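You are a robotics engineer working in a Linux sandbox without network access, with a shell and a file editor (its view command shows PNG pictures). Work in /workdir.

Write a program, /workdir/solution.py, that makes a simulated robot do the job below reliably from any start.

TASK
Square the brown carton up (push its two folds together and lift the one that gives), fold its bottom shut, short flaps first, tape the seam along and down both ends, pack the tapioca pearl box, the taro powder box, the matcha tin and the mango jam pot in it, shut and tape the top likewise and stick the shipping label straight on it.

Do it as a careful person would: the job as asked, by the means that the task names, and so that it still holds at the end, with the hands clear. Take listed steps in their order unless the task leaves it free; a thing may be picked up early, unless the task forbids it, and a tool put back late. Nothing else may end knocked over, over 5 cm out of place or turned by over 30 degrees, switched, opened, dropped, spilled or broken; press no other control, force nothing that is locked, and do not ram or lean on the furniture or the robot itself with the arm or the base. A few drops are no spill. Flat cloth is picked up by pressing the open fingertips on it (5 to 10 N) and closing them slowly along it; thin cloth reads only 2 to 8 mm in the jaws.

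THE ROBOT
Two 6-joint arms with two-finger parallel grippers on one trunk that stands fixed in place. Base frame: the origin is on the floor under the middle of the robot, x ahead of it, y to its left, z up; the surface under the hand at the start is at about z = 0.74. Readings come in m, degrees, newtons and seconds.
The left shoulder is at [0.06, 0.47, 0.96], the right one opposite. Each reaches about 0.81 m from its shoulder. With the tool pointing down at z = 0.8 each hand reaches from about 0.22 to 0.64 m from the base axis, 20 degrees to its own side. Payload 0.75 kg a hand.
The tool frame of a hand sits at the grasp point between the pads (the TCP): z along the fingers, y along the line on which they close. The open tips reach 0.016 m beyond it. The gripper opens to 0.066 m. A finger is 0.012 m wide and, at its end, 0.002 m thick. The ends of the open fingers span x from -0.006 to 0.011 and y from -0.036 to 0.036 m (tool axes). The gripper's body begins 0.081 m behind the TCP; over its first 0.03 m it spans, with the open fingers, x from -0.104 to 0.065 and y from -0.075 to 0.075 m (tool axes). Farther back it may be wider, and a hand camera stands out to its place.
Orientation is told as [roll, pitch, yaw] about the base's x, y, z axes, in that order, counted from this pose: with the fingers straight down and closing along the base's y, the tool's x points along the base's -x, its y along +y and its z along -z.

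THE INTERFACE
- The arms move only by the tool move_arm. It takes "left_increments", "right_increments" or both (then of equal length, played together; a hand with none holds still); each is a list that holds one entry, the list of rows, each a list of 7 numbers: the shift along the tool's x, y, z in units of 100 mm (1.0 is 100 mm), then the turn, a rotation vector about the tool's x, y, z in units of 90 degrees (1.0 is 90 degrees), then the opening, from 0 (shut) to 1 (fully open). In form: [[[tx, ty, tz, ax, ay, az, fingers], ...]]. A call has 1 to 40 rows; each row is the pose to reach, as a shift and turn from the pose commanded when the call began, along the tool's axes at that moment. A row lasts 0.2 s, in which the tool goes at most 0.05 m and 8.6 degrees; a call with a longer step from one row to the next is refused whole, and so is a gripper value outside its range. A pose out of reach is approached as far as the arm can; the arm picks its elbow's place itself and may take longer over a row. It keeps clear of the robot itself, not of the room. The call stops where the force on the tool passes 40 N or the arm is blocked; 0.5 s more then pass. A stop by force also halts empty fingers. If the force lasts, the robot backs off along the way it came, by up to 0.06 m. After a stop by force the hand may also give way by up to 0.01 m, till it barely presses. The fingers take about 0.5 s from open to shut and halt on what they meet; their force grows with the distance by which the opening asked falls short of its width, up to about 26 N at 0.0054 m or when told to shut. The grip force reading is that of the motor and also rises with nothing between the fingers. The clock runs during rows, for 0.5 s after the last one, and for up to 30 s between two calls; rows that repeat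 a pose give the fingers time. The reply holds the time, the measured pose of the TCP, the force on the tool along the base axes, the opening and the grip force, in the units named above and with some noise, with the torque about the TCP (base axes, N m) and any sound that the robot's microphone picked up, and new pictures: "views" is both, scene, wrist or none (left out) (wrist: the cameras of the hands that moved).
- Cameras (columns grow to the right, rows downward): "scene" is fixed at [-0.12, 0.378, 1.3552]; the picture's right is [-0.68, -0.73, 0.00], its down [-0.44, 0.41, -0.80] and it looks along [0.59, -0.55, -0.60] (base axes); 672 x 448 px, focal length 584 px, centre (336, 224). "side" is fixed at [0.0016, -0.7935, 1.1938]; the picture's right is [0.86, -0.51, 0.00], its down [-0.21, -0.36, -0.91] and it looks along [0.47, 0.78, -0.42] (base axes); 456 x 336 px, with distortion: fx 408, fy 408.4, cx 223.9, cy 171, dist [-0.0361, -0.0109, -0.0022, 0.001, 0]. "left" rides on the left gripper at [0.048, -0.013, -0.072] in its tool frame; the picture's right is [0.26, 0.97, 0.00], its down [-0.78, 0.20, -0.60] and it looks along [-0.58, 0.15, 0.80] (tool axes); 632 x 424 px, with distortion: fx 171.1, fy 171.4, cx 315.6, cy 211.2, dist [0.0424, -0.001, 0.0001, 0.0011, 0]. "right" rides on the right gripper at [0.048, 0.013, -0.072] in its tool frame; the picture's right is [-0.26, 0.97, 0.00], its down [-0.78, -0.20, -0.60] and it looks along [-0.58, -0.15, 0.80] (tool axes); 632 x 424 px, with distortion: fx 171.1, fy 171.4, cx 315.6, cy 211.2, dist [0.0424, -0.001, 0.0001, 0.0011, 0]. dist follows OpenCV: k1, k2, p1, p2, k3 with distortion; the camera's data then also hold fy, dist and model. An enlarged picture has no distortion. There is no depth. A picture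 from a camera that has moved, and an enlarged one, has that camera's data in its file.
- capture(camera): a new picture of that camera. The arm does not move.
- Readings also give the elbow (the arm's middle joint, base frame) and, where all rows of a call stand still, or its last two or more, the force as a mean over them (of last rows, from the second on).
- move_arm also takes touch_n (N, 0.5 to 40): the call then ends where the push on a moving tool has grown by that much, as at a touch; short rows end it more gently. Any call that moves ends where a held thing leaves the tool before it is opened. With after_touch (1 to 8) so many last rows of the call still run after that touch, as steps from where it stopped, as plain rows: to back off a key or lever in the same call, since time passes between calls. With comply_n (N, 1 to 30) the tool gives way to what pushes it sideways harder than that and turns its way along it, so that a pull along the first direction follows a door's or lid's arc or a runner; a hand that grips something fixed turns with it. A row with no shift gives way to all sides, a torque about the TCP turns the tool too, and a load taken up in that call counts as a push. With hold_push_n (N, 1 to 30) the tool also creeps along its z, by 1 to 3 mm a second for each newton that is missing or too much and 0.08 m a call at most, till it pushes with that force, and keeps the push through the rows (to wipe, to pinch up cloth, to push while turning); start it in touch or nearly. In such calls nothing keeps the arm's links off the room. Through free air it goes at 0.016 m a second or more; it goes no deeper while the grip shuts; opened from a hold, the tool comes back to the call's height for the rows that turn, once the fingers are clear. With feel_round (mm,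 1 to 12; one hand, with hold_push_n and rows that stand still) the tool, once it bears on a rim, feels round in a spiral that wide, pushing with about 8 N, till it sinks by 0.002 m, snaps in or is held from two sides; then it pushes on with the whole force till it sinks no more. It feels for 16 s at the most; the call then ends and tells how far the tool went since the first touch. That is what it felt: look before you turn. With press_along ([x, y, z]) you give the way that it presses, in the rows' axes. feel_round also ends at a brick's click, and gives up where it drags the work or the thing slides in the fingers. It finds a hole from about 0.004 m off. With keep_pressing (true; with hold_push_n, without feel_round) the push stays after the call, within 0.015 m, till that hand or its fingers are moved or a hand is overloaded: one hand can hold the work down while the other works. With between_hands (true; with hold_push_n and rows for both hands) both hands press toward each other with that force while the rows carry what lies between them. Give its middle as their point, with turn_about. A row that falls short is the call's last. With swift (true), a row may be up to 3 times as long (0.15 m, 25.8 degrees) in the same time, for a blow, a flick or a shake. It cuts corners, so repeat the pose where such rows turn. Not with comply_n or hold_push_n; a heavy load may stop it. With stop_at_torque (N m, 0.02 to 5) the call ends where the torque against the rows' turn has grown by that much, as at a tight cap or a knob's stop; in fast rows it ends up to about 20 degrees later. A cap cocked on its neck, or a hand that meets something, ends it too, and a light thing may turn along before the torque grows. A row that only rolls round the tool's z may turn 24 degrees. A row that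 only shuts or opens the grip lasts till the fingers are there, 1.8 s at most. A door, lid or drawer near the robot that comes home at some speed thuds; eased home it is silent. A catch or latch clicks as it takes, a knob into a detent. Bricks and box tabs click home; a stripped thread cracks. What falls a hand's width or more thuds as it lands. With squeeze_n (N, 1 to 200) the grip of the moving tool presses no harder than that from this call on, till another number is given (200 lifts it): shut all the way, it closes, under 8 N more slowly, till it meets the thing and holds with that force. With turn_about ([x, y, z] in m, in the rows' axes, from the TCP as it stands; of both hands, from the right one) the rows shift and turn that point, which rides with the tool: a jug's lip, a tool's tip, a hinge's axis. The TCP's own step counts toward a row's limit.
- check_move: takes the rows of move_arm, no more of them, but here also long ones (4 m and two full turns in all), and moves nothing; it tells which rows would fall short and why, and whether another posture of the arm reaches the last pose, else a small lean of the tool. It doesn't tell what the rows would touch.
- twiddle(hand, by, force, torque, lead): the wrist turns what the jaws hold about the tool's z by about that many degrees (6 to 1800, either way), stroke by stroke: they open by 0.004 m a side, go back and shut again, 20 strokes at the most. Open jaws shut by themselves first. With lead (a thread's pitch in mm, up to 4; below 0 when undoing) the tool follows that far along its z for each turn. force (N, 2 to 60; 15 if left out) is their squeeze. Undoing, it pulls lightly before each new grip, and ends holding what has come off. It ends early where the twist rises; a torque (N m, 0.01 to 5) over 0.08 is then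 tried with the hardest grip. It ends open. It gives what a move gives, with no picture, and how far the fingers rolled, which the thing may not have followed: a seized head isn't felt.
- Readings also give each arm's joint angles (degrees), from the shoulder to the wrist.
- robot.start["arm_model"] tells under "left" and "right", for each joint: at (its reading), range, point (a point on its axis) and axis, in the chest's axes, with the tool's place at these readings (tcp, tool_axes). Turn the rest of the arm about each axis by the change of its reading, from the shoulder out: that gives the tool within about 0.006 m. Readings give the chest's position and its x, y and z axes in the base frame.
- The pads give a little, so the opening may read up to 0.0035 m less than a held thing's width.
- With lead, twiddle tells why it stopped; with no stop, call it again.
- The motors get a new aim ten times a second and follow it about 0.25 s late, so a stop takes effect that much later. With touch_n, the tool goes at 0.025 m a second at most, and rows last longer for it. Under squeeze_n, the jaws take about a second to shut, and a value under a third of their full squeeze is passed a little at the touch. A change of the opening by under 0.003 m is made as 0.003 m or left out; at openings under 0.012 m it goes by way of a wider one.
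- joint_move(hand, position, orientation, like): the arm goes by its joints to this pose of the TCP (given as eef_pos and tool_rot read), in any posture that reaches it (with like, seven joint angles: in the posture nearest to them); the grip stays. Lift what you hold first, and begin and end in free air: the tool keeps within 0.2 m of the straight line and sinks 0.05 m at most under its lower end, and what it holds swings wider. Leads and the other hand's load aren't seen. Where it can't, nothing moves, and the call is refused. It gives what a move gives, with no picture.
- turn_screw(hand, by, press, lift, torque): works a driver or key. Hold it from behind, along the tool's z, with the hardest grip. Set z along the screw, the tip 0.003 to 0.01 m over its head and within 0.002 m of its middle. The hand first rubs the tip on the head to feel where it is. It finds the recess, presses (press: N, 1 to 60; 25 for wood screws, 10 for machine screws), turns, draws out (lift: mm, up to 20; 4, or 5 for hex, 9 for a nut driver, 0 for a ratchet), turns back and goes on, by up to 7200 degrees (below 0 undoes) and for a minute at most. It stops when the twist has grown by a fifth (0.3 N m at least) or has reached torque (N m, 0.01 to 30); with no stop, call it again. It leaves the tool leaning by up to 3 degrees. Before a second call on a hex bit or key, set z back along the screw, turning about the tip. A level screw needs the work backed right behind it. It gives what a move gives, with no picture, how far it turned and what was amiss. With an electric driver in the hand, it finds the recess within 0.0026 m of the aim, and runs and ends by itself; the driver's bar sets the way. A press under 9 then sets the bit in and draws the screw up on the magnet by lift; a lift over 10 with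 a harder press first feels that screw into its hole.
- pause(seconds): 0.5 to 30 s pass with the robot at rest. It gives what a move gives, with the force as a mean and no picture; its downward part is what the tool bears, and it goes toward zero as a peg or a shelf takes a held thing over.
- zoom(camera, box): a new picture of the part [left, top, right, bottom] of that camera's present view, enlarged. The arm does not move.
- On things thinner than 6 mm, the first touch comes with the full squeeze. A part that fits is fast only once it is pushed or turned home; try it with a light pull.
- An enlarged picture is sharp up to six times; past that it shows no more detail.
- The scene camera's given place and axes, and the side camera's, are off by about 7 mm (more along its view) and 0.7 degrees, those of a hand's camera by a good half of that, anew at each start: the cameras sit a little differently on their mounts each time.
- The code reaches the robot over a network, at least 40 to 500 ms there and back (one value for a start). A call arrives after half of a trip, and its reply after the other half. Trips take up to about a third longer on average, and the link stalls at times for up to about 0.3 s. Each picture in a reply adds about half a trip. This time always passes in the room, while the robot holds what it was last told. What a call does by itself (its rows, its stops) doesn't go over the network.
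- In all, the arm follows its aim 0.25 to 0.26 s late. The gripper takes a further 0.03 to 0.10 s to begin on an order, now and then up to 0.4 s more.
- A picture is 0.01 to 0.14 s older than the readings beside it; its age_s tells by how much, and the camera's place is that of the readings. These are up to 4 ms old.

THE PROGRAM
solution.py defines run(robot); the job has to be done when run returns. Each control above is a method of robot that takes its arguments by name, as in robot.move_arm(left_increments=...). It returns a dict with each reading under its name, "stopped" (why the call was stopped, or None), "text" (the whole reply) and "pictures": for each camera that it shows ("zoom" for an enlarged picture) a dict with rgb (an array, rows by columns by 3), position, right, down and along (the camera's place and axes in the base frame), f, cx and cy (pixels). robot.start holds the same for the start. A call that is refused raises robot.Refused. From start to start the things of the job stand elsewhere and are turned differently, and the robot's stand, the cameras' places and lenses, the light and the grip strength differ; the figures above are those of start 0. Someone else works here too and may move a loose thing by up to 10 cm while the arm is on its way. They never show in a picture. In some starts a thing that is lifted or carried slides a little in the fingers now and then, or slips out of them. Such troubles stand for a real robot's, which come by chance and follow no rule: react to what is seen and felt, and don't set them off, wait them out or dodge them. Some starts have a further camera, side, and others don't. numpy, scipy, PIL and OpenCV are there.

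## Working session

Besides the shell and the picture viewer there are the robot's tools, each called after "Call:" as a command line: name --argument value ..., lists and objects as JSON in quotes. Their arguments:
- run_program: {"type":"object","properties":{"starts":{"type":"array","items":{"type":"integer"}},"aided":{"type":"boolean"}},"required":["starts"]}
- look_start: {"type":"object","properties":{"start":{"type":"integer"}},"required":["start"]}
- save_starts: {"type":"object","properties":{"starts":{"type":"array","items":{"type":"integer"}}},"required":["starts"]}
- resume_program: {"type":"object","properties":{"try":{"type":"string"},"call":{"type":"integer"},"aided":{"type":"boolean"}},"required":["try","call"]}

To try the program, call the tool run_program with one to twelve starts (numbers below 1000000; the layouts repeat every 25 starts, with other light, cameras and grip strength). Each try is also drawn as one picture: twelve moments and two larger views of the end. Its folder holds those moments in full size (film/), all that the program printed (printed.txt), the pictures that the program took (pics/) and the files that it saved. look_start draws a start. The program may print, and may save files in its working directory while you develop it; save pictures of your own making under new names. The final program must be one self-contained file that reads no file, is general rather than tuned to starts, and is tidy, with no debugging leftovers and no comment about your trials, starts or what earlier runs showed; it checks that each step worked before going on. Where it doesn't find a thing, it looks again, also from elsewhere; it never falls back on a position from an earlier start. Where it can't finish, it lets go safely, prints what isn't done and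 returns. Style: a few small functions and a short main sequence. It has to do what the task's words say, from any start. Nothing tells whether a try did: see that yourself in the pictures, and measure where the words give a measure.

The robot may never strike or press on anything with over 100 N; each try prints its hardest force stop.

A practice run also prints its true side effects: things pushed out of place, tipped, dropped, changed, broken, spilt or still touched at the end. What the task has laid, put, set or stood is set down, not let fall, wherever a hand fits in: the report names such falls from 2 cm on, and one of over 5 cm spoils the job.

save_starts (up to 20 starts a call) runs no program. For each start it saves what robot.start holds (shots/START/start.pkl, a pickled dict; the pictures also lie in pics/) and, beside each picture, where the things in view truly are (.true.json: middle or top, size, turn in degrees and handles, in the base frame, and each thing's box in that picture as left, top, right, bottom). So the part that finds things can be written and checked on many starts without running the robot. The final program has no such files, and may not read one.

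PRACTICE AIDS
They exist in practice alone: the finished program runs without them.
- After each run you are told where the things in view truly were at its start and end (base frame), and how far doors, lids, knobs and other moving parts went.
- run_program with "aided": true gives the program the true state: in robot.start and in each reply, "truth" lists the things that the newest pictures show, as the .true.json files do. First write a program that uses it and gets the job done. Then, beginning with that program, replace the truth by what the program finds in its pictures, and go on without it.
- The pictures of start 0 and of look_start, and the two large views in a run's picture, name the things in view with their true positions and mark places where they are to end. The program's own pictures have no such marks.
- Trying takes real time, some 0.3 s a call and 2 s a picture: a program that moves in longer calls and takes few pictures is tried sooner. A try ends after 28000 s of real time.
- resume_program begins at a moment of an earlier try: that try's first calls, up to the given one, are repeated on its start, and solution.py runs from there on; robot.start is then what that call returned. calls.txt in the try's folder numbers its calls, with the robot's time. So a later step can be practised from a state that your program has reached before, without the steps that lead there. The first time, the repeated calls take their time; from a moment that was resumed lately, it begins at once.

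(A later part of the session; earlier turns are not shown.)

```bash
cd /workdir && cat src/a_motion.py src/b_camera.py
```

```text
import cv2
import numpy as np
from scipy.ndimage import map_coordinates
from scipy.optimize import least_squares
from scipy.spatial.transform import Rotation

X, Y, Z = np.eye(3)
TABLE = 0.74
DOWN = np.diag([-1.0, 1.0, -1.0])       # fingers straight down, closing along y
TIP = 0.016                             # from the grasp point to the fingertips
OPEN = 0.066


class Failed(Exception):
    """A step did not work."""


# ---------------------------------------------------------------- geometry

def vec(*v):
    return np.array(v, float)


def unit(v):
    return np.asarray(v, float) / np.linalg.norm(v)


def wrap(degrees, period=360):
    return (degrees + period / 2) % period - period / 2


def turn(axis, degrees):
    a = np.radians(degrees)
    k = np.array([[0, -axis[2], axis[1]], [axis[2], 0, -axis[0]], [-axis[1], axis[0], 0]])
    return np.eye(3) + np.sin(a) * k + (1 - np.cos(a)) * k @ k


def rotvec(rot):
    return Rotation.from_matrix(rot).as_rotvec()


def rotmat(v):
    return Rotation.from_rotvec(v).as_matrix()


def heading(v):
    return np.degrees(np.arctan2(v[1], v[0]))


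def level(azimuth):
    return turn(Z, azimuth)[:, 0]


def tool(azimuth, lean=0.0, roll=0.0):
    """Fingers leaning from straight down toward an azimuth; at roll 0 the camera is underneath."""
    return turn(Z, azimuth) @ turn(Y, -lean) @ DOWN @ turn(Z, roll)


def between(starts, ends, step):
    """Even steps from each start pose to its end pose; a radian of turn counts as 0.25 m."""
    legs = [(p0, r0, p1 - p0, rotvec(r1 @ r0.T)) for (p0, r0), (p1, r1) in zip(starts, ends)]
    length = max(max(np.linalg.norm(shift), 0.25 * np.linalg.norm(spin)) for *_, shift, spin in legs)
    count = max(1, int(np.ceil(length / step)))
    return [[(pos + t * shift, rotmat(t * spin) @ rot) for pos, rot, shift, spin in legs]
            for t in np.arange(1, count + 1) / count]


# ---------------------------------------------------------------- arms

SHOULDER = {'left': vec(0.06, 0.47, 0.96), 'right': vec(0.06, -0.47, 0.96)}
UPPER, KINK, FORE, HAND = 0.3059, 11.31, 0.3, 0.1997
LIMITS = np.array([[-175, 175], [-104, 70], [20, 178], [-175, 175], [5, 126], [-175, 175]])
FLANGE = np.array([[0, 0, 1], [0, 1, 0], [-1, 0, 0.0]])
DROOP = vec(0, 0.15, 0.09, 0.2, 0.2, 0)             # degrees per N m of the arm's weight
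STIFFNESS = vec(1.2, 5.5, 5.5, 1.2, 1.2, 0.15)       # N m per degree
FRICTION = vec(0.14, 0.8, 0.5, 0.3, 0.3, 0.2)       # degrees by which a joint stops short
LEVERS = np.radians([0.3, 0.3, 0.25, 0.15, 0.15, 0.15])     # metres of travel per degree, roughly
GRIPPER = [(0, -0.055, -0.085, 0.026), (0, 0, -0.09, 0.034), (0, 0.055, -0.085, 0.026), (0.05, 0, -0.075, 0.022),
           (-0.085, 0, -0.105, 0.032), (-0.045, 0, -0.125, 0.025), (0, 0, -0.14, 0.036)]
FINGER = [(0.002, 0.009, 0.007), (0.007, -0.012, 0.012), (0.015, -0.042, 0.02)]


def chain(side, q):
    """Forward kinematics: points and axes of the joints, and the tool's position and axes."""
    s = -1 if side == 'left' else 1
    waist = turn(Z, s * q[0])
    elbow = SHOULDER[side] + UPPER * (waist @ turn(Y, q[1] + KINK))[:, 2]
    fore = waist @ turn(Y, q[1] + q[2] - 90) @ turn(X, s * q[3])
    wrist = elbow + FORE * fore[:, 0]
    hand = fore @ turn(Y, q[4]) @ turn(X, s * q[5])
    points = np.array([SHOULDER[side], SHOULDER[side], elbow, wrist, wrist, wrist])
    axes = np.array([s * Z, waist[:, 1], waist[:, 1], s * fore[:, 0], fore[:, 1], s * hand[:, 0]])
    return points, axes, wrist + HAND * hand[:, 0], hand @ FLANGE


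def posture(side, pos, rot):
    """Inverse kinematics, with the arm stretched if the pose is too far."""
    s = -1 if side == 'left' else 1
    w = pos - HAND * rot[:, 2] - SHOULDER[side]
    d = np.clip(np.linalg.norm(w), 0.02, UPPER + FORE)
    lift = np.arccos(min(1, (UPPER ** 2 + d * d - FORE ** 2) / (2 * UPPER * d)))
    q1 = np.degrees(np.arctan2(np.hypot(w[0], w[1]), w[2]) - lift) - KINK
    q2 = np.degrees(np.arccos(min(1, (d * d - UPPER ** 2 - FORE ** 2) / (2 * UPPER * FORE)))) + KINK
    m = (turn(Z, heading(w)) @ turn(Y, q1 + q2 - 90)).T @ rot @ FLANGE.T
    q3, q4, q5 = np.degrees([np.arctan2(m[1, 0], -m[2, 0]), np.arccos(np.clip(m[0, 0], -1, 1)),
                             np.arctan2(m[0, 1], m[0, 2])])
    return vec(s * heading(w), q1, q2, s * q3, q4, s * q5)


def margin(q):
    """Degrees left to the nearest end of a joint's range."""
    return min((q - LIMITS[:, 0]).min(), (LIMITS[:, 1] - q).min())


def weight_torques(side, q):
    points, axes, _, rot = chain(side, q)
    shoulder, elbow, wrist = points[1:4]
    masses = [(0.8, 0.3 * shoulder + 0.7 * elbow, 1), (0.73, 0.38 * elbow + 0.62 * wrist, 2),
              (0.87, wrist + 0.1 * rot[:, 2] - 0.017 * rot[:, 0], 5)]
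    return sum((np.cross(c - points, -9.8 * m * Z) * axes).sum(1) * (np.arange(6) <= last)
               for m, c, last in masses)


def balls(side, q, width, load=()):
    """The forearm, the hand and its load as balls: rows of x, y, z, radius."""
    points, _, pos, rot = chain(side, q)
    fingers = [(0, s * (width / 2 + out), z, r) for s in (-1, 1) for out, z, r in FINGER]
    hand = np.array(GRIPPER + fingers + list(load))
    hand[:, :3] = pos + hand[:, :3] @ rot.T
    return np.vstack([hand, np.column_stack([np.linspace(points[2], points[3], 7), np.full(7, 0.04)])])


def box(centre, axes, size):
    return np.asarray(centre, float), axes, np.asarray(size) / 2


FIXTURES = [box((0.5, 0, TABLE - 0.1), np.eye(3), (2, 3, 0.2)),         # the table
            box((0, 0, 0.66), np.eye(3), (0.34, 1.24, 0.38))]           # the robot's stand


class Room:
    """Boxes and balls to keep clear of."""

    def __init__(self, boxes, others):
        self.centres, self.axes, self.halves = map(np.array, zip(*boxes))
        self.others = others

    def clearance(self, own):
        over = np.abs(np.einsum('bkj,kji->bki', own[:, None, :3] - self.centres, self.axes)) - self.halves
        to_boxes = np.linalg.norm(np.maximum(over, 0), axis=2) + np.minimum(over.max(2), 0)
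        to_others = np.linalg.norm(own[:, None, :3] - self.others[:, :3], axis=2) - self.others[:, 3]
        return (np.minimum(to_boxes.min(1), to_others.min(1)) - own[:, 3]).min()


def route(clearance, start, goal):
    """Joint angles along a short way that keeps clear, by way of up to two random postures."""
    def steps(corners):
        return np.vstack([np.linspace(a, b, 2 + int(np.abs(b - a) @ LEVERS / 0.035))[1:]
                          for a, b in zip(corners, corners[1:])])

    def free(way):
        ends = [(start, clearance(start)), (goal, clearance(goal))]
        return all(clearance(q) > min(0.03, *(c - 0.003 + 0.15 * np.abs(q - end) @ LEVERS for end, c in ends))
                   for q in way[random.permutation(len(way))])

    if margin(goal) < 0:
        raise Failed('a pose is out of reach')
    random = np.random.default_rng(0)
    if free(steps([start, goal])):
        return steps([start, goal])
    for spread in (8, 14, 20, 30, 45):
        ways = []
        for count in (1, 2) * 120:
            vias = [start + (goal - start) * t + spread * (random.normal(size=6) - vec(0, 0.7, 0.3, 0, 0, 0))
                    for t in np.sort(random.random(count))]
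            if min(map(margin, vias)) > 8:
                ways.append(steps([start, *vias, goal]))
        for way in sorted(ways, key=len):
            if free(way):
                return way
    raise Failed('there is no free way for an arm')


class Arm:
    """One arm. Its poses are true poses: the joints' offsets, droop and friction are allowed for."""

    def __init__(self, side, reading):
        self.side = side
        self.offset = np.zeros(6)           # true minus read joint angles
        self.mount = np.zeros(6)            # true minus given camera pose, in the tool's axes
        self.slack = np.zeros(6)            # the way in which each joint moved last
        self.load = []                      # balls round the thing in the hand
        self.weight = 0.0, np.zeros(3)      # its weight and its middle, in the tool's axes
        self.point = TIP * Z                # where the tool pushes, in its own axes
        self.read(reading)
        self.grip = 1.0
        self.restart()

    def read(self, reading):
        self.q = np.delete(reading[self.side + '_joint angles'], 2)
        self.width = reading[self.side + '_width']
        self.force = np.array(reading[self.side + '_wrist_force'])

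    def pose(self):
        return chain(self.side, self.q + self.offset)[2:]

    def restart(self):
        """Go on from where the arm is."""
        self.push = np.zeros(3)             # the force that the tool is to exert
        self.aim = self.pose()
        self.aim_q = self.q + self.offset
        self.sent = self.command(self.aim_q)

    def command(self, q):
        points, axes, pos, rot = chain(self.side, q)
        weight, middle = self.weight
        torques = sum((np.cross(pos + rot @ at - points, force) * axes).sum(1)
                      for at, force in ((self.point, self.push), (middle, weight * Z)))
        motor = (q - self.offset - DROOP * weight_torques(self.side, q) + FRICTION * self.slack
                 + torques / STIFFNESS)
        return chain(self.side, motor)[2:]

    def advance(self, pos, rot):
        """Make a pose the aim and give the command that leads there."""
        q = posture(self.side, pos, rot)
        self.slack = np.clip(self.slack + wrap(q - self.aim_q) / 0.4, -1, 1)
        self.aim, self.aim_q = (pos, rot), q
        return self.command(q)


class Rig:
    """The robot: moves its arms and takes pictures."""

    def __init__(self, robot):
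        self.robot = robot
        self.left, self.right = Arm('left', robot.start), Arm('right', robot.start)
        self.things = {}                    # name: boxes that the arms keep clear of

    def call(self, name, **arguments):
        reply = getattr(self.robot, name)(**arguments)
        if 'left_width' in reply:
            self.left.read(reply)
            self.right.read(reply)
        return reply

    def other(self, arm):
        return self.left if arm is self.right else self.right

    def travel(self, arm, pos, rot, grip=None, **options):
        """Go through free air, round the things that are known."""
        other = self.other(arm)
        room = Room(FIXTURES + sum(self.things.values(), []), balls(other.side, other.aim_q, other.width))
        way = route(lambda q: room.clearance(balls(arm.side, q, max(arm.width, OPEN * (grip or 0)), arm.load)),
                    arm.aim_q, posture(arm.side, pos, rot))
        return self.move({arm: [(*chain(arm.side, q)[2:], grip) for q in way]}, step=0.035, **options)

    def move(self, paths, step=0.025, **options):
        """Follow {arm: [(position, axes, opening), ...]}; None keeps a value. Gives the last reply."""
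        arms = list(paths)
        rows = [[arm.sent + (arm.grip,) for arm in arms]]
        for goals in zip(*paths.values()):
            ends = []
            for arm, (pos, rot, grip) in zip(arms, goals):
                ends.append((arm.aim[0] if pos is None else pos, arm.aim[1] if rot is None else rot))
                arm.grip = arm.grip if grip is None else grip
            for poses in between([arm.aim for arm in arms], ends, step):
                commands = [arm.advance(*pose) for arm, pose in zip(arms, poses)]
                rows += [[pose + (arm.grip,) for arm, pose in zip(arms, part)]
                         for part in between([row[:2] for row in rows[-1]], commands, 0.035)]
        for first in range(1, len(rows), 40):
            increments = {}
            for arm, part in zip(arms, zip(*rows[first:first + 40])):
                pos, rot = arm.sent
                increments[arm.side + '_increments'] = [[
                    [*(rot.T @ (p - pos) * 10).tolist(), *(rotvec(rot.T @ r) * 2 / np.pi).tolist(), float(g)]
                    for p, r, g in part]]
                arm.sent = part[-1][:2]
            reply = self.call('move_arm', **increments, **options)
            if reply['stopped'] or 'short by' in reply['text']:
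                for arm in arms:
                    arm.restart()
                break
        return reply

    def go(self, arm, pos=None, rot=None, grip=None, **options):
        return self.move({arm: [(pos, rot, grip)]}, **options)


# ---------------------------------------------------------------- cameras

def project(cam, points):
    d = np.asarray(points) - cam['position']
    depth = np.maximum(d @ cam['along'], 1e-3)
    x, y = d @ cam['right'] / depth, d @ cam['down'] / depth
    if 'dist' in cam:
        k1, k2, p1, p2, _ = cam['dist']
        r2 = np.minimum(x * x + y * y, 8)
        scale = 1 + k1 * r2 + k2 * r2 * r2
        x, y = (x * scale + 2 * p1 * x * y + p2 * (r2 + 2 * x * x),
                y * scale + p1 * (r2 + 2 * y * y) + 2 * p2 * x * y)
    return np.stack([cam['f'] * x + cam['cx'], cam.get('fy', cam['f']) * y + cam['cy']], -1)
```

```bash
cd /workdir && cat src/d_steps.py src/z_dev.py
```

```text
# ---------------------------------------------------------------- the carton's flaps

LENGTH, WIDTH, HEIGHT, FLAP, CARD = 0.24, 0.17, 0.1, 0.0865, 0.0035


class Place:
    """A level frame. Poses in it are given by the fingertips."""

    def __init__(self, centre, yaw):
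        self.centre, self.yaw, self.axes = np.array(centre, float), yaw, turn(Z, yaw)

    def at(self, *point):
        return self.centre + self.axes @ point

    def pose(self, tips, rot, grip=None):
        return self.at(*(tips - TIP * rot[:, 2])), self.axes @ rot, grip


def fold_short_flap(rig, rim, end):
    """Pinch the flap and turn it, which can't skew the carton; then crease it with one finger."""
    arm, upright = rig.right, tool(90, 29)
    hinge = vec(end * LENGTH / 2, 0.03, -CARD)

    def bend(angle):
        return turn(Y, -end * angle)

    def pinch(angle, reach=0.056):
        return rim.pose(hinge + bend(angle) @ vec(end * CARD / 2, 0, reach), bend(angle) @ upright)

    def press(angle, lean=0, width=0.048):
        tips = hinge + bend(angle) @ vec(end * CARD, 0, 0.056) - bend(lean) @ X * end * width / 2
        return rim.pose(tips, bend(lean) @ upright, width / OPEN)

    rig.travel(arm, *pinch(0, 0.11)[:2], 1)
    rig.move({arm: [pinch(0)]}, step=0.012)
    rig.go(arm, grip=0)
    rig.move({arm: [pinch(angle) for angle in range(8, 57, 8)]}, step=0.015)
    arm.push = rim.axes @ bend(60) @ X * -end * 4
    rig.move({arm: [pinch(57)] + [press(56 + 18 * t ** 0.7, 56 * (1 - t), 0.01 + 0.038 * min(1, 1.3 * t))
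                                  for t in np.arange(1, 13) / 12]})
    arm.push = -5 * Z
    rig.move({arm: [press(angle) for angle in range(84, 139, 9)]}, step=0.012)
    rig.call('pause', seconds=12)
    arm.push = 0 * Z
    rig.move({arm: [press(angle) for angle in range(124, 67, -14)]})
    rig.go(arm, arm.aim[0] + 0.1 * Z)


def fold_short_flaps(rig, rim):
    """The left hand bears on the edge of a long flap, so that the carton stays where it is."""
    pos, rot, _ = rim.pose(vec(0, 0.064, FLAP + 0.0065), tool(-80, 85))
    rig.travel(rig.left, pos + 0.03 * Z, rot, 1)
    rig.go(rig.left, pos, step=0.01)
    rig.left.push = -14 * Z
    rig.go(rig.left)
    for end in (-1, 1):
        fold_short_flap(rig, rim, end)
    rig.left.push = 0 * Z
    rig.go(rig.left, pos + 0.03 * Z)


def on_flap(side, angle, gap=CARD, reach=0.06):
    """A point on the outside of the left (1) or right (-1) long flap."""
    return side * WIDTH / 2 * Y + turn(X, side * angle) @ vec(0, side * gap, reach)


def beside(rim, side, *point, **options):
    rot, grip = (tool(-68, 74), 0) if side > 0 else (tool(90, 25), 1)
    return rim.pose(on_flap(side, *point, **options), rot, grip)


def push_long_flap(rig, rim, arm, side):
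    """One hand folds the flap while the other takes up its push."""
    other = rig.other(arm)
    for angle in (0, 20, 40, 60, 80, 88):
        push = turn(X, side * angle) @ Y * -side * 7.5 * (angle > 0)
        arm.push, other.push = rim.axes @ push, rim.axes @ Y * -push[1]
        rig.move({arm: [beside(rim, side, angle)], other: [(None, None, None)]}, step=0.008)
    other.push = 0 * Z


def fold_long_flaps(rig, rim):
    """Ends with the left hand holding both flaps shut."""
    left, right = rig.left, rig.right

    def wedge(height, grip):
        return rim.pose(vec(0, -0.008, height), tool(90, 6), grip)

    def astride(angle, gap=CARD):
        rot = tool(-40, 40)
        return rim.pose(on_flap(1, angle, gap) - 0.05 * X - OPEN / 2 * rot[:, 1], rot, 1)

    # The short flaps would jam the first long one: the right fingers spread between them and hold them down.
    rig.travel(left, *beside(rim, 1, 0, 0.03))
    rig.travel(right, *wedge(0.11, 0.5))
    rig.move({right: [wedge(-0.006, 0.5)]}, step=0.015)
    rig.go(right, grip=1)
    rig.move({right: [wedge(-0.02, 1)]}, step=0.005)
    push_long_flap(rig, rim, left, 1)
    rig.go(right, grip=0.5)
    rig.move({right: [wedge(0.11, 0.5)]})
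    rig.travel(right, *beside(rim, -1, 0, 0.03))
    left.push = 0 * Z
    rig.move({left: [beside(rim, 1, *point) for point in
                     ((75,), (60,), (45,), (20, 0.01), (0, 0.02, 0.02), (0, 0.015, -0.012), (0, 0.005, -0.012))]})
    push_long_flap(rig, rim, right, -1)
    right.push = -12 * Z
    rig.move({left: [beside(rim, 1, 0, 0.03, -0.012), beside(rim, 1, 0, 0.025, 0.05), astride(40, 0.02)],
              right: [beside(rim, -1, 90)] * 3})
    left.push = -6 * Z
    rig.move({left: [astride(angle) for angle in range(50, 91, 10)]}, step=0.01)
    left.push, right.push = -18 * Z, 0 * Z
    rig.go(left)
    rig.move({right: [beside(rim, -1, 90, 0.05, 0.01)]})


# ---- DEV
import pickle, traceback, os
np.set_printoptions(precision=4, suppress=True, linewidth=200)
LOG=[]; _out=[]; TRUTH={}; STATES={}
def log(*a): _out.append(' '.join(str(v) for v in a))
_call=Rig.call
def _note(r):
    for t in r.get('truth') or []: TRUTH[t['name'].replace('brown carton ','')]=t
def _devcall(self,name,**k):
    r=_call(self,name,**k); _note(r); self.n=getattr(self,'n',0)+1
    LOG.append(dict(n=self.n,name=name,args=k,reply={a:b for a,b in r.items() if a!='pictures'},arms={a.side:dict(a.__dict__) for a in(self.left,self.right)},things=dict(self.things)))
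    if r.get('stopped'): log(f'[{self.n}] STOP',r['stopped'][:150])
    for l in r['text'].split('\n'):
        if ':' not in l or any(w in l for w in('sound','heard','short','held','left the')):
            if name not in('zoom','capture') and l!=r.get('stopped'): log(f'[{self.n}] TEXT',l[:200])
    return r
Rig.call=_devcall
def show(rig,tag,*arms):
    for a in arms:
        p,R=a.pose()
        log(f'[{rig.n}] {tag} {a.side[0]}',np.round(p,3),'err',np.round((p-a.aim[0])*1e3).astype(int),np.round(np.degrees(rotvec(R@a.aim[1].T)),1),'F',a.force,'w',a.width,'q',np.round(a.q).astype(int))
def angles(tag="",keys=None):
    log('   ',tag,' '.join(''.join(w[0] for w in k.split())+f"={t['now']:.1f}" for k,t in sorted(TRUTH.items()) if 'now' in t and abs(t['now'])>1.6 and k not in('left wall','back wall')),'| C',TRUTH['brown carton']['centre'],TRUTH['brown carton']['yaw'],TRUTH['brown carton']['tilt'])
def snap(rig,cam='scene'): return rig.call('capture',camera=cam)
def resume(rig,run,n):
    L=[e for e in pickle.load(open(f'/workdir/runs/{run}/log.pkl','rb')) if e['n']<=n]
    for a in(rig.left,rig.right): a.__dict__.update(L[-1]['arms'][a.side])
    rig.things=L[-1].get('things',{})
    for e in L: _note(e['reply'])
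    LOG.extend(L); rig.n=n
CAL={9:dict(right=[-0.5,0.2,0.2,1.7,-0.3,-0.8],left=[0.9,0.6,-0.5,-3,0.2,3]),3:dict(right=[0,0,.7,.7,-1.5,-4.3],left=[.6,.9,-.6,-3.1,.9,.2])}
def usecal(rig,s):
    for a in(rig.left,rig.right): a.offset=np.array(CAL[s][a.side],float); a.restart()
def run(robot):
    rig=Rig(robot); rig.n=0; _note(robot.start)
    try: main(rig)
    except Exception: log(traceback.format_exc())
    finally:
        pickle.dump(LOG,open('log.pkl','wb')); open('out.txt','w').write('\n'.join(_out)+'\n')
def zoomat(rig,cam,P,half,pic=None):
    pic=pic or snap(rig,cam)['pictures'][cam]
    H,W=pic['rgb'].shape[:2]; u,v=project(pic,P); hv=half*H/W
    l=np.clip(u-half,0,W-2*half); t=np.clip(v-hv,0,H-2*hv)
    rig.call('zoom',camera=cam,box=[int(x) for x in(l,t,l+2*half,t+2*hv)]); return pic
def carton():
    c=vec(*TRUTH['brown carton']['centre']); c[2]=TABLE
    u=level(TRUTH['brown carton']['yaw']); return c,u,np.cross(Z,u)
tip=lambda p,Rm:p-Rm[:,2]*TIP
def low(Rm,w=.034): return Rm[:,1]*(-np.sign(Rm[2,1]))*w
def frame(z,y):
    z=unit(z); y=unit(y-z*(y@z)); return np.column_stack([np.cross(y,z),y,z])
def trace(side,poses):
    out=[poses[0]]
    for a,b in zip(poses,poses[1:]): out+=[p[0] for p in between([a[:2]],[b[:2]],.03)]
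    return np.array([posture(side,*p[:2]) for p in out])
def score(side,poses,verbose=True):
    t=trace(side,poses); m=min(margin(q) for q in t)
    if verbose: log('plan',side,round(m),'min',t.min(0).round(),'max',t.max(0).round(),'step',np.abs(np.diff(t,axis=0)).max(initial=0).round())
    return m
def truebox(t):
    return box(t['centre'],turn(Z,t['yaw']),t['size'])
def goods(rig):
    for k in('tapioca pearl box','taro powder box','matcha tin','mango jam pot','label feeder'):
        if k in TRUTH: rig.things[k]=[truebox(TRUTH[k])]
    rig.things['board']=[box((.85,-.1,.9),np.eye(3),(.3,.6,.4))]
def standing():
    t=TRUTH; c=(vec(*t['brown carton']['centre'])+vec(*t['back wall']['centre']))/2; c[2]=TABLE
    u=level(t['brown carton']['yaw']); return c,u
def flap(name):
    t=TRUTH[name]; c,u=standing(); h=vec(*t['pivot']); e=unit(vec(*t['axis'][:2],0)); n=np.cross(e,Z)
    if (c-h)@n<0: n=-n
    return h,n,t['now']
def must(r):
    if r['stopped'] or 'short by' in r['text']: raise Failed('stop')
    return r
def clear(side,poses,boxes,load=(),fingers=True):
    """least clearance (mm) of the ball model to each named box"""
    out={}
    for name,bx in boxes.items():
        room=Room([bx],np.array([[9,9,9,0.]])); m=9
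        for p in poses:
            w=(p[2] if len(p)>2 and p[2] is not None else 0)*OPEN
            B=balls(side,posture(side,p[0],p[1]),w,load)
            if not fingers: B=np.delete(B,range(7,13),0)
            m=min(m,room.clearance(B))
        out[name]=int(m*1000)
    return out
STRICT=[True]
_move=Rig.move
def _devmove(self,*a,**k):
    r=_move(self,*a,**k)
    return must(r) if STRICT[0] and 'touch_n' not in k else r
Rig.move=_devmove
def truerim(rig,H):
    snap(rig); c,u=standing(); rim=Place(c+H*Z,wrap(heading(u),180))
    w=max((vec(*TRUTH[k]['centre']) for k in('brown carton','back wall')),key=lambda p:p[1]); rim.centre[:2]=(w-.08675*rim.axes@Y)[:2]
    rig.things['carton']=[box(c+(H+FLAP)/2*Z,rim.axes,(.26,.18,H+FLAP))]; return rim
```

```bash
cd /workdir && for f in exp/gunlib.py exp/e6.py exp/e8.py exp/e10.py exp/e22.py exp/e23.py exp/e24.py exp/e20.py; do echo "#### $f"; cat $f; done
```

```text
#### exp/gunlib.py
HINGE=.1865
GRASP=vec(.046,0,.001); GR=tool(0,42,180); ROLLER=vec(.233,-.032,0)
def gunpose(roller,a,beta):
    b=np.cross(Z,a); u=np.cos(np.radians(beta))*a-np.sin(np.radians(beta))*Z
    G=np.column_stack([u,np.cross(-b,u),-b]); return roller+G@(GRASP-ROLLER),G@GR
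def ingun(p): return GR.T@(vec(*p)-GRASP)
def gunerr(rig,tag):
    snap(rig,'right'); t=TRUTH['red tape gun']; p,Rm=rig.right.pose(); G=Rm@GR.T; o=p-G@GRASP
    log('   gun',tag,'handle',np.round(G.T@(vec(*t['handles'][0])-o)*1e3),'centre',np.round(G.T@(vec(*t['centre'])-o)*1e3))
def take_gun(rig):
    R=rig.right; t=TRUTH['red tape gun']; G=turn(Z,t['yaw']); p=vec(*t['handles'][0])+G@GRASP; Rm=G@GR
    must(rig.travel(R,p+.09*Z,Rm,.65)); gunerr(rig,'before'); f0=R.force; must(rig.go(R,p,step=.012)); gunerr(rig,'at'); rig.go(R,grip=0); show(rig,'gripped',R)
    R.weight=(3.,ingun((.11,.01,0))); nose=p+G@(vec(.24,0,-.029)-GRASP)
    tilt=lambda k:(nose+turn(G@Y,k)@(p-nose),turn(G@Y,k)@Rm,None)
    score('right',[tilt(k) for k in range(0,61,10)])
    rig.go(R,p+.09*Z,step=.012); show(rig,'lifted',R); gunerr(rig,'lifted'); rig.call('pause',seconds=5); gunerr(rig,'5s')
    R.load=[(*ingun(q[:3]),q[3]) for q in((.122,.026,0,.06),(.185,-.015,0,.035),(.222,-.025,0,.033),(-.045,0,0,.022),(0,0,0,.022))]
    R.point=ingun(ROLLER); return p,Rm
def regrasp(rig):
    """in-hand pose from the truth"""
    global GR,GRASP
    snap(rig,'right'); t=TRUTH['red tape gun']; p,Rm=rig.right.pose(); G=Rm@GR.T
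    h=vec(*t['handles'][0]); d=G.T@(vec(*t['centre'])-h); k=np.degrees(np.arctan2(-d[2],d[0]))
    G=G@turn(Y,k); GR=G.T@Rm; GRASP=G.T@(p-h); log('sag',k,GRASP); R=rig.right
    R.weight=(3.,ingun((.11,.01,0))); R.point=ingun(ROLLER)
def rollerat(rig,rim,tag):
    snap(rig,'right'); t=TRUTH['red tape gun']; p,Rm=rig.right.pose(); G=Rm@GR.T
    h=vec(*t['handles'][0]); d=G.T@(vec(*t['centre'])-h); k=np.degrees(np.arctan2(-d[2],d[0])); j=np.degrees(np.arctan2(d[1],d[0]))-10.6
    r=h+G@turn(Y,k)@turn(Z,j)@ROLLER
    log('  ',tag,'roller',np.round(rim.axes.T@(r-rim.centre)*1e3),'slip',np.round(G.T@(h-p)*1e3+GRASP*1e3),round(k),round(j),'F',rig.right.force, 'w',rig.right.width)
def roll(rig,rim,pts,push,tag,step=.008):
    R=rig.right; a=rim.axes@X; R.push=rim.axes@push; path=[]
    for x,z,beta in pts:
        p,Rm=gunpose(rim.at(x,0,z),a,beta); w=(Rm@GR.T)[:,2]
        tq=(np.cross(Rm@R.point,-R.push)+np.cross(Rm@R.weight[1],-3*Z))@w
        path.append((p,turn(w,-0*tq)@Rm,None))
    r=rig.move({R:path},step=step); rollerat(rig,rim,tag)
    P,ax,pos,rot=chain('right',R.q); tau=np.cross(pos-P[0],vec(*r['right_wrist_force']))@ax[0]+ax[0]@vec(*r['right_ft_torque'])
    _out[-1]+=' Na %.1f q2 %.0f'%(-tau/(np.cross(ax[0],pos+rot@R.point-P[0])@a),R.q[2])+" beta %.0f yaw %s"%(truebeta(rim),TRUTH["red tape gun"]["yaw"]); return r
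def truebeta(rim):
    t=TRUTH['red tape gun']; d=rim.axes.T@(vec(*t['centre'])-vec(*t['handles'][0])); return np.degrees(np.arctan2(-d[2],d[0]))+10.6
#### exp/e6.py
def carton():
    c=vec(*TRUTH['brown carton']['centre']); c[2]=TABLE
    u=level(TRUTH['brown carton']['yaw']); return c,u,np.cross(Z,u)
tip=lambda p,Rm:p-Rm[:,2]*TIP
def main(rig):
    usecal(rig,9); L,R=rig.left,rig.right
    c,u,v=carton()
    RR=tool(0,0); m=c-.085*Y
    rig.swing(R,tip(m+.08*Z,RR),RR); rig.go(R,tip(m+.013*Z,RR),step=.012)
    R.push=-4*Z; rig.go(R,tip(m+.008*Z,RR)); show(rig,'press',R)
    rig.go(R,tip(m+.008*Z+.08*X+.015*Y,RR),step=.01); show(rig,'drag',R); snap(rig); angles()
    R.push=0*Z; rig.go(R,tip(m+.1*Z+.08*X+.015*Y,RR)); snap(rig); angles()
    c,u,v=carton()
    RR=tool(20,47,90); lo=RR[:,1]*(-np.sign(RR[2,1]))*.034
    e=c+.09*u-.1365*v
    rig.swing(R,tip(e-.015*v+.1*Z,RR)-lo,RR)
    RL=tool(-90,35); h=c-.105*u
    rig.swing(L,tip(h+.1*Z,RL),RL); rig.go(L,tip(h+.012*Z,RL),step=.012); L.push=-12*Z; rig.go(L,tip(h+.009*Z,RL)); show(rig,'hold',L)
    rig.go(R,tip(e-.015*v+.006*Z,RR)-lo,step=.01); show(rig,'pre',R)
    w=level(20)
    for d in(0,.01,.02,.04,.06,.08,.1):
        rig.go(R,tip(e+d*w+.006*Z,RR)-lo,step=.005); show(rig,f'in{d}',R); snap(rig,'right' if d in(.01,.04) else 'scene'); angles()
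    rig.go(R,tip(e-.02*w+.008*Z,RR)-lo,step=.01); snap(rig); angles()
#### exp/e8.py
def main(rig):
    resume(rig,'018_start9',7); L,R=rig.left,rig.right
    c,u,v=carton()
    rf=c+.29*u-.03*v
    RR=tool(heading(-u),15)
    rig.swing(R,tip(rf+.02*u+.1*Z,RR),RR)
    RL=frame(.68*v+.2*u-.7*Z,v)
    e=c+.0*u-.1345*v
    rig.go(L,grip=0)
    rig.swing(L,tip(e+.08*Z,RL),RL)
    rig.go(L,tip(e-.002*v+.007*Z,RL),step=.01); show(rig,'pre',L)
    rig.go(L,tip(e+.002*v+.007*Z,RL),step=.002)
    L.push=-18*Z; rig.go(L,tip(e+.002*v+.005*Z,RL)); show(rig,'pin',L)
    zoomat(rig,'left',e,60); angles()
    rig.go(R,tip(rf+.02*u+.003*Z,RR),step=.012)
    rig.go(R,tip(rf+.001*u+.003*Z,RR),step=.004); R.push=-11*u; rig.go(R); show(rig,'in',R); snap(rig); angles()
    p0=R.aim[0]
    for a in(10,20,30,45,60,75,90,105):
        a_=np.radians(a); r=.17-.02*np.clip((a-15)/30,0,1); R.push=-11*u*np.clip((65-a)/40,0,1)
        rig.go(R,p0+r*np.sin(a_)*Z-.17*(1-np.cos(a_))*u,step=.008); show(rig,f'up{a}',L,R); snap(rig); angles()
    rig.go(R,R.aim[0]+.08*u,step=.008); snap(rig); angles()
    rig.call('pause',seconds=10); snap(rig); angles()
#### exp/e10.py
def main(rig):
    resume(rig,'027_start9',57); L,R=rig.left,rig.right
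    c,u,v=carton(); g,R0=R.aim
    P=[]
    for a in range(0,91,10):
        s,k=np.sin(np.radians(a)),np.cos(np.radians(a))
        p=g-.02*v+.13*(1-k)*v+.04*u*a/90; p[2]=TABLE+.2465*s+.175*k+.015
        P.append((p,turn(-u,a)@R0))
    T2=turn(Z,165-360-heading(u))@turn(-u,90); c2=vec(.42,-.14,TABLE); g2=c2+T2@Z*.087+(.1365+.11)*Z
    P+=[(g2+.02*Z,T2@R0),(g2,T2@R0)]
    go=lambda i,j,**k:rig.move({R:[(*p,None) for p in P[i:j]]},**k)
    for i,j in((0,1),(1,4),(4,7),(7,10),(10,11),(11,12)):
        go(i,j,step=.015); angles(i)
    show(rig,'down',R); snap(rig); angles(); log(TRUTH['inside'])
    # the left hand folds the near short flap
    t=TRUTH['right bottom flap']; log(t); h=vec(*t['pivot']); u=level(TRUTH['brown carton']['yaw'])
    th=TRUTH['right wall']['now']; n=-turn(Z,90-th)@u; log(n)
    goods(rig); rig.things['carton']=[box(vec(*TRUTH['inside']['top'][:2],.876),turn(Z,heading(u)),(.28,.18,.273))]
    RL=tool(-35,45); side=np.cross(Z,n)*.03
    def at(a,r=.07): a=np.radians(a); return tip(h+side+r*(np.cos(a)*Z+np.sin(a)*n)+.004*(np.sin(a)*Z-np.cos(a)*n),RL)
    rig.travel(L,at(0)-.04*n,RL,grip=0)
    prev=0
    for a in(0,10,30,0,60,0,90,20,120,40):
        rig.move({L:[(at(k),None,None) for k in np.linspace(prev,a,int(abs(a-prev)/8)+2)[1:]]},step=.01); prev=a; angles(a); show(rig,'',L)
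        if a in(90,120): snap(rig)
#### exp/e22.py
def main(rig):
    resume(rig,'028_start9',61); L,R=rig.left,rig.right; goods(rig)
    snap(rig); c,u=standing(); T=turn(Z,wrap(145-heading(u))); p,Rm=R.aim; p2=vec(.35,-.15,0)+T@((p-c)*[1,1,0])+(TABLE+.2465)*Z
    rig.go(R,p2+.02*Z,T@Rm,step=.015); rig.go(R,p2,step=.01); rig.go(R,grip=.6); rig.go(R,p2+.07*Z); angles('placed')
    rim=truerim(rig,HINGE); fold_short_flaps(rig,rim); angles('short')
    rim=truerim(rig,HINGE); fold_long_flaps(rig,rim); angles('long'); show(rig,'',L)
    rim=truerim(rig,HINGE+CARD); a=rim.axes@X
    rig.things['carton']=[box(rim.at(0,0,-.095),rim.axes,(.247,.177,.19))]
    take_gun(rig); regrasp(rig); E=.1355
    rig.travel(R,*gunpose(rim.at(E+.03,0,-.05),a,142)); show(rig,'ready',R); rollerat(rig,rim,'ready'); zoomat(rig,'scene',rim.at(E,0,0),130)
#### exp/e23.py
def main(rig):
    resume(rig,'055_start9',127); L,R=rig.left,rig.right
    rim=truerim(rig,HINGE+CARD); a=rim.axes@X
    rig.things['carton']=[box(rim.at(0,0,-.095),rim.axes,(.247,.177,.19))]
    regrasp(rig); E=.1355; B=135
    go=lambda *k,**o:roll(rig,rim,*k,**o)
    P=[gunpose(rim.at(E+.02,0,.05),a,100),gunpose(rim.at(E+.02,0,-.05),a,120),gunpose(rim.at(E+.01,0,-.055),a,B)]; score('right',P)
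    rig.travel(R,*P[0]); rig.move({R:[(*p,None) for p in P[1:]]}); rollerat(rig,rim,'ready')
    for f in(3,4,5,6,7):
        r=go([(E,-.06+f*.001,B)],-f*X,f'press{f}',.004)
        if 'rip' in r['text']: break
    f+=1
    go([(E,-.03,B)],-f*X+Z,'up'); go([(E,-.002,B)],-f*X+Z,'up'); zoomat(rig,'scene',rim.at(E,0,0),130)
    go([(E-.001,.01,B-5),(E-.008,.018,B-10),(E-.018,.017,B-15)],-2*X+Z,'edge')
    go([(E-.02,.012,B-15)],-2*X-6*Z,'down')
    go([(.07,.012,100)],-1.5*X-6*Z,'top'); go([(.01,.012,85)],-1.5*X-6*Z,'top'); zoomat(rig,'scene',rim.at(.06,0,0),110)
#### exp/e24.py
def main(rig):
    resume(rig,'057_start9',156); L,R=rig.left,rig.right
    rim=truerim(rig,HINGE+CARD); a=rim.axes@X
    global GR,GRASP
    GR=turn(Y,-13.3)@GR; GRASP=vec(.0447,.0021,-.0012); E=.1355
    go=lambda *k,**o:roll(rig,rim,*k,**o)
    B=28
    go([(-.06,.012,65),(-.105,.012,45)],-.5*X-5*Z,'top')
    go([(-.125,.012,35)],-.5*X-4*Z,'top')
    go([(-.142,.008,B)],-1*Z,'over')
    go([(-.142,-.012,B),(-.130,-.012,B)],0*X,'level')
    go([(-E+.008,-.013,B)],5*X,'in')
    go([(-E+.008,-.035,B)],5*X-1*Z,'down');go([(-E+.008,-.058,B)],5*X-1*Z,'down'); zoomat(rig,'side',rim.at(-.1,0,0),80)
    go([(-E-.003,-.058,35)],0*X,'ease')
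    for k,beta in((.008,48),(.016,58),(.026,68)):
        r=go([(-E-k,-.058,beta)],0*X,f'tilt{beta}')
        if 'snap' in r['text']: break
    else: go([(-E-.028,-.08,68)],-3*Z,'pull')
    go([(-E-.06,-.07,50)],0*X,'off')
    rig.go(R,R.aim[0]+.15*Z-.1*Y); zoomat(rig,'side',rim.at(-.1,0,0),80); angles()
#### exp/e20.py
def main(rig):
    resume(rig,'052_start9',164); L,R=rig.left,rig.right
    G=turn(Z,10); p=vec(.325,-.549,.769)+G@GRASP; Rm=G@GR
    c,u=standing(); rig.things['carton']=[box(c+.095*Z,turn(Z,heading(u)),(.247,.177,.19))]
    rig.travel(R,p+.11*Z,Rm); rig.go(R,p+.04*Z,step=.012); R.weight=(0,X); rig.go(R,p,step=.008); show(rig,'down',R); snap(rig,'right'); log(TRUTH['red tape gun'])
    rig.go(R,grip=.8); rig.go(R,p+.1*Z); R.load=[]; snap(rig,'right'); log(TRUTH['red tape gun'])
    rng=np.random.default_rng(0); T=c+vec(.124,0,.155); best=[]
    for i in range(30000):
        q=rng.uniform([-10,20,22,-170,5,-170],[40,68,70,170,124,170]); _,_,p,Rm=chain('right',q)
        e=p+Rm@vec(.048,.013,-.072); d=Rm.T@(T-e); z=d@vec(-.58,-.15,.8)
        if z<.05 or p[2]<1. or p[0]>.68 or e[0]>.7: continue
        u,v=171*(d@vec(-.26,.97,0))/z+316,171*(d@vec(-.78,-.2,-.6))/z+211
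        if 30<u<600 and 20<v<150: best.append(((e-T)[0]/np.linalg.norm(e-T),p,Rm))
    s,p,Rm=max(best,key=lambda b:b[0]); log(s,p); rig.things.pop('board'); rig.travel(R,p,Rm); zoomat(rig,'right',T,70)
```

```bash
cd /workdir && for f in tools/dry.py tools/mk.sh tools/last.sh tools/dev.py tools/calib1.py tools/calib2.py tmp/d1.py; do echo "#### $f"; cat $f; done; ls runs | tail -5; ls runs/058*/ runs/058*/pics
```

```text
#### tools/dry.py
exec(open('/workdir/tools/dev.py').read())
class Dry(Rig):
    """kinematics only: reports joint ranges and table clearance for each move"""
    def __init__(self,verbose=1):
        s=pickle.load(open('/workdir/shots/9/start.pkl','rb')); self.robot=None; self.verbose=verbose
        self.left,self.right=Arm('left',s),Arm('right',s); self.things={}; self.worst=[]
        for a in(self.left,self.right):
            a.trace=[]
            def adv(p,r,a=a):
                c=Arm.advance(a,p,r); a.trace.append(a.aim_q); return c
            a.advance=adv
    def call(self,name,**k):
        for a in(self.left,self.right): a.q=a.aim_q; a.width=a.grip*OPEN
        return dict(stopped=None,text='heard: rip snap')
    def move(self,paths,**k):
        import inspect
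        for a in paths: a.trace=[a.aim_q]
        r=Rig.move(self,paths,**k); st=inspect.stack(); f=next(s for s in st[1:] if s.function not in('go','travel','move'))
        for a in paths:
            t=np.array(a.trace); o=self.other(a); far=np.array([[9,9,9,0.]])
            B=[balls(a.side,q,a.width,a.load) for q in t]; nb=[np.delete(b,range(7,13),0) for b in B]
            tab=min(Room(FIXTURES,far).clearance(b) for b in nb); oth=Room([box((9,9,9),np.eye(3),(1,1,1))],balls(o.side,o.aim_q,o.width,o.load)).clearance(B[-1])
            m=min(map(margin,t)); step=np.abs(np.diff(t,axis=0)).max(initial=0)
            self.worst.append((m,tab,oth,step))
            if self.verbose>1 or self.verbose and(m<12 or tab<.015 or oth<.015 or step>20):
                print(f'{f.function}:{f.lineno} {a.side[0]} margin {m:.0f} table {tab*1e3:.0f} other {oth*1e3:.0f} step {step:.0f}',t.min(0).round().astype(int),t.max(0).round().astype(int))
        return r
#### tools/mk.sh
#!/bin/bash
cd /workdir; cat src/[a-y]_*.py src/z_dev.py "$@" > solution.py; python3 -m py_compile solution.py
#### tools/last.sh
#!/bin/bash
# prints out.txt of the last run and makes a montage of its pictures (pattern in $3)
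cd /workdir; d=$(ls -dt runs/*/ | head -1); echo $d; cat $d/out.txt
f=$(ls $d/pics/*.png | grep -v '/000_' | grep -E "${3:-.}"); [ -n "$f" ] && python3 tools/mont.py tmp/m1.png ${1:-3} ${2:-0.9} $f
#### tools/dev.py
import sys,glob,pickle,json
src=''.join(open(f).read() for f in sorted(glob.glob('/workdir/src/[a-y]_*.py')))
exec(compile(src,'src','exec'))
np.set_printoptions(precision=3, suppress=True, linewidth=200)
def getlog(run): return pickle.load(open(f'/workdir/runs/{run}/log.pkl','rb'))
def loadpic(f):
    c=json.load(open(f.replace('.png','.json')))
    for k in('position','right','down','along'): c[k]=np.array(c[k])
    c['rgb']=cv2.imread(f)[...,::-1].copy(); return c
#### tools/calib1.py
import sys,glob,pickle; sys.path.insert(0,'/workdir/tools')
from view import *
from mont import mont
from scipy.optimize import least_squares
from scipy.ndimage import map_coordinates, gaussian_filter
def moved(cam,x):
    c=dict(cam); R=Rot.from_rotvec(x[3:6]).as_matrix()
    c['position']=cam['position']+x[:3]
    for k in('right','down','along'): c[k]=R@cam[k]
    return c
def edges(c):
    # base frame for yaw -90; (p0,p1,outward)
    E=[]
    for s in(1,-1):
        E+=[((s*.1365,-.056,.752),(s*.1365,-.285,.752),(s,0,0)),((s*.1365,.114,.742),(s*.1365,-.04,.742),(s,0,0))]
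    E+=[((-.045,.121,.745),(.045,.121,.745),(0,1,0)),((-.045,-.291,.75),(.045,-.291,.75),(0,-1,0))]
    for s in(1,-1): E+=[((s*.055,.118,.745),(s*.13,.118,.745),(0,1,0)),((s*.055,-.288,.752),(s*.13,-.288,.752),(0,-1,0))]
    P=[];N=[]
    for a,b,n in E:
        a,b=A(*a),A(*b); k=int(np.linalg.norm(b-a)/.004)
        P+=[a+(b-a)*t+A(c[0],c[1],0) for t in np.linspace(0,1,k)]; N+=[n]*k
    return np.array(P),np.array(N,float)
def fit(cam,c):
    rgb=gaussian_filter(cam['rgb'].astype(float),(.6,.6,0)); S=rgb.sum(2)+20
    ch=(rgb[...,0]-rgb[...,1])/S
    P,N=edges(c); T=np.cross(N,Z); x=np.zeros(6); H,W=ch.shape
    for rad in(25,12,6,3,3):
        cm=moved(cam,x); uv=project(cm,P); t=project(cm,P+T*1e-3)-uv; n=np.c_[t[:,1],-t[:,0]]; n/=np.linalg.norm(n,axis=1)[:,None]
        n*=np.sign(((project(cm,P+N*1e-3)-uv)*n).sum(1))[:,None]
        o=np.arange(-rad-3,rad+3.01,.25); Q=uv[:,None]+n[:,None]*o[None,:,None]
        s=map_coordinates(ch,[Q[...,1],Q[...,0]],order=1); br=map_coordinates(S,[Q[...,1],Q[...,0]],order=1)
        g=s[:,:-8]-s[:,8:]; g[(br[:,8:]<170)|(br[:,:-8]<170)]=0; k=g[:,8:-8].argmax(1)+8; i=np.arange(len(P))
        ok=(g[i,k]>.04)&(uv[:,0]>5)&(uv[:,0]<W-5)&(uv[:,1]>5)&(uv[:,1]<H-5)&((P-cm['position'])@cm['along']>.05)
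        w=np.clip(g-g[i,k][:,None]*.5,0,None)*(abs(np.arange(g.shape[1])[None]-k[:,None])<8)+1e-12; tgt=uv+n*((w*o[None,4:-4]).sum(1)/w.sum(1))[:,None]
        f=lambda x:np.r_[((project(moved(cam,x),P[ok])-tgt[ok])*n[ok]).sum(1),x[:3]/.03,x[3:]/.1]
        r=least_squares(f,x,loss='cauchy',f_scale=rad/5); x=r.x
    sd=np.sqrt(np.diag(np.linalg.inv(r.jac.T@r.jac)))
    im=cam['rgb'].copy()
    for p,o_ in zip(project(moved(cam,x),P),ok):
        if abs(p).max()<2000: cv2.circle(im,(int(p[0]),int(p[1])),1,(0,255,0) if o_ else (255,0,0),-1)
    fit.m=(P[ok],tgt[ok],n[ok],{k:v for k,v in cam.items() if k!='rgb'})
    return x,sd,np.median(abs(r.fun[:-6])),im
if __name__=='__main__':
  out={}
  for d,c in(('006_start9',(.39,-.105)),('006_start3',(.44,-.105))):
    L=[e for e in pickle.load(open(f'runs/{d}/log.pkl','rb'))]
    caps=[(L[i-1],e) for i,e in enumerate(L) if e['name']=='capture']
    fs=[f for f in sorted(glob.glob(f'runs/{d}/pics/*.png')) if '000_' not in f]; ims=[]; out[d]=[]
    for f,(pe,e) in zip(fs,caps):
        h=e['args']['camera']; cam=load(f); x,sd,res,im=fit(cam,c); ims.append(im)
        r=pe['reply']; p=np.array(r[h+'_eef_pos']); R=from_rpy(r[h+'_tool_rot'])
        dp=x[:3]+Rot.from_rotvec(x[3:]).apply(p-cam['position'])-(p-cam['position'])
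        print(h[0],np.round(q6(r[h+'_joint angles'])).astype(int),'dTCP',np.round(dp*1e3).astype(int),'drot',np.round(np.degrees(x[3:]),1),'tool',np.round(np.degrees(R.T@x[3:]),1),'sd %.1f %.1f res %.2f'%(sd[:3].max()*1e3,np.degrees(sd[3:].max()),res))
        out[d].append(dict(m=fit.m,h=h,q=q6(r[h+'_joint angles']),x=x,sd=sd,res=res,cam=cam['position'],p=p,R=R,cmd=pe['cmd'][h]))
    mont(ims,f'tmp/{d}.png',5,.6)
  pickle.dump(out,open('tmp/calib.pkl','wb'))
#### tools/calib2.py
import sys,glob,pickle; sys.path.insert(0,'/workdir/tools')
from view import *
from scipy.optimize import least_squares
D=pickle.load(open('tmp/calib.pkl','rb'))
def grav(h,q):
    J,p,R=chain(h,q); e=J[2][0]; w=J[3][0]
    M=[(0.8,SH[h]*.3+e*.7,1),(0.32,e*.65+w*.35,2),(0.41,e*.17+w*.83,3),(.12,w+R[:,2]*.04,4),(.75,w+R[:,2]*.11-R[:,0]*.02,5)]
    return np.array([sum(np.cross(c-J[j][0],-9.8*m*Z)@J[j][1] for m,c,k in M if k>=j) for j in range(6)])
def camera(o,x,mode):
    h,q=o['h'],o['q']; tau=o['tau']
    dq=x[:6].copy()
    if 'f' in mode: dq[1]+=x[12]*tau[1]; dq[2]+=x[13]*tau[2]; dq[3]+=x[14]*tau[3]; dq[4]+=x[15]*tau[4]
    if 'b' in mode: dq[3]+=x[16]*np.tanh(tau[3]/.1); dq[4]+=x[17]*np.tanh(tau[4]/.1); dq[5]+=x[18]*np.tanh(tau[5]/.03)
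    _,p0,Ra=chain(h,q); _,p1,Rb=chain(h,q+dq)
    cam=dict(o['m'][3]); M=Rb@Rot.from_rotvec(np.radians(x[9:12])).as_matrix()@Ra.T
    cam['position']=p1+Rb@(Ra.T@(cam['position']-p0)+x[6:9]*1e-3)
    if 's' in mode: cam['position']=cam['position']+x[19:22]*1e-3
    for k in('right','down','along'): cam[k]=M@cam[k]
    return cam
for d in D:
  for h in('right','left'):
    O=[o for o in D[d] if o['h']==h]
    for o in O: o['tau']=grav(h,o['q'])
    for mode in('','f','fb','fbs'):
        def f(x):
            return np.concatenate([((project(camera(o,x,mode),o['m'][0][::3])-o['m'][1][::3])*o['m'][2][::3]).sum(1) for o in O]+[x/np.r_[[3]*6,[3]*3,[.4]*3,[1]*7,[5]*3]])
        r=least_squares(f,np.zeros(22),loss='cauchy',f_scale=1,diff_step=None,x_scale=1)
        print(d,h,mode,'med %.2f'%np.median(abs(r.fun)),np.round(r.x,1))
#### tmp/d1.py
exec(open('/workdir/tools/dry.py').read())
for H in(.1865,.1035):
  print('H',H); rig=Dry(); rim=Place((.35,-.15,TABLE+H),-35); rig.things['carton']=[box(rim.at(0,0,(FLAP-H)/2),rim.axes,(.26,.18,H+FLAP))]
  fold_short_flaps(rig,rim); fold_long_flaps(rig,rim)
054_start9
055_start9
056_start9
057_start9
058_start9
runs/058_start9/:
calls.txt
film
film.png
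log.pkl
out.txt
pics
printed.txt
solution.py

runs/058_start9/pics:
193_scene.json
193_scene.png
195_right.json
195_right.png
197_right.json
197_right.png
199_right.json
199_right.png
201_right.json
201_right.png
203_right.json
203_right.png
206_right.json
206_right.png
208_right.json
208_right.png
209_side.json
209_side.png
210_zoom.json
210_zoom.png
212_right.json
212_right.png
214_right.json
214_right.png
216_right.json
216_right.png
218_right.json
218_right.png
220_right.json
220_right.png
222_right.json
222_right.png
225_side.json
225_side.png
226_zoom.json
226_zoom.png
```

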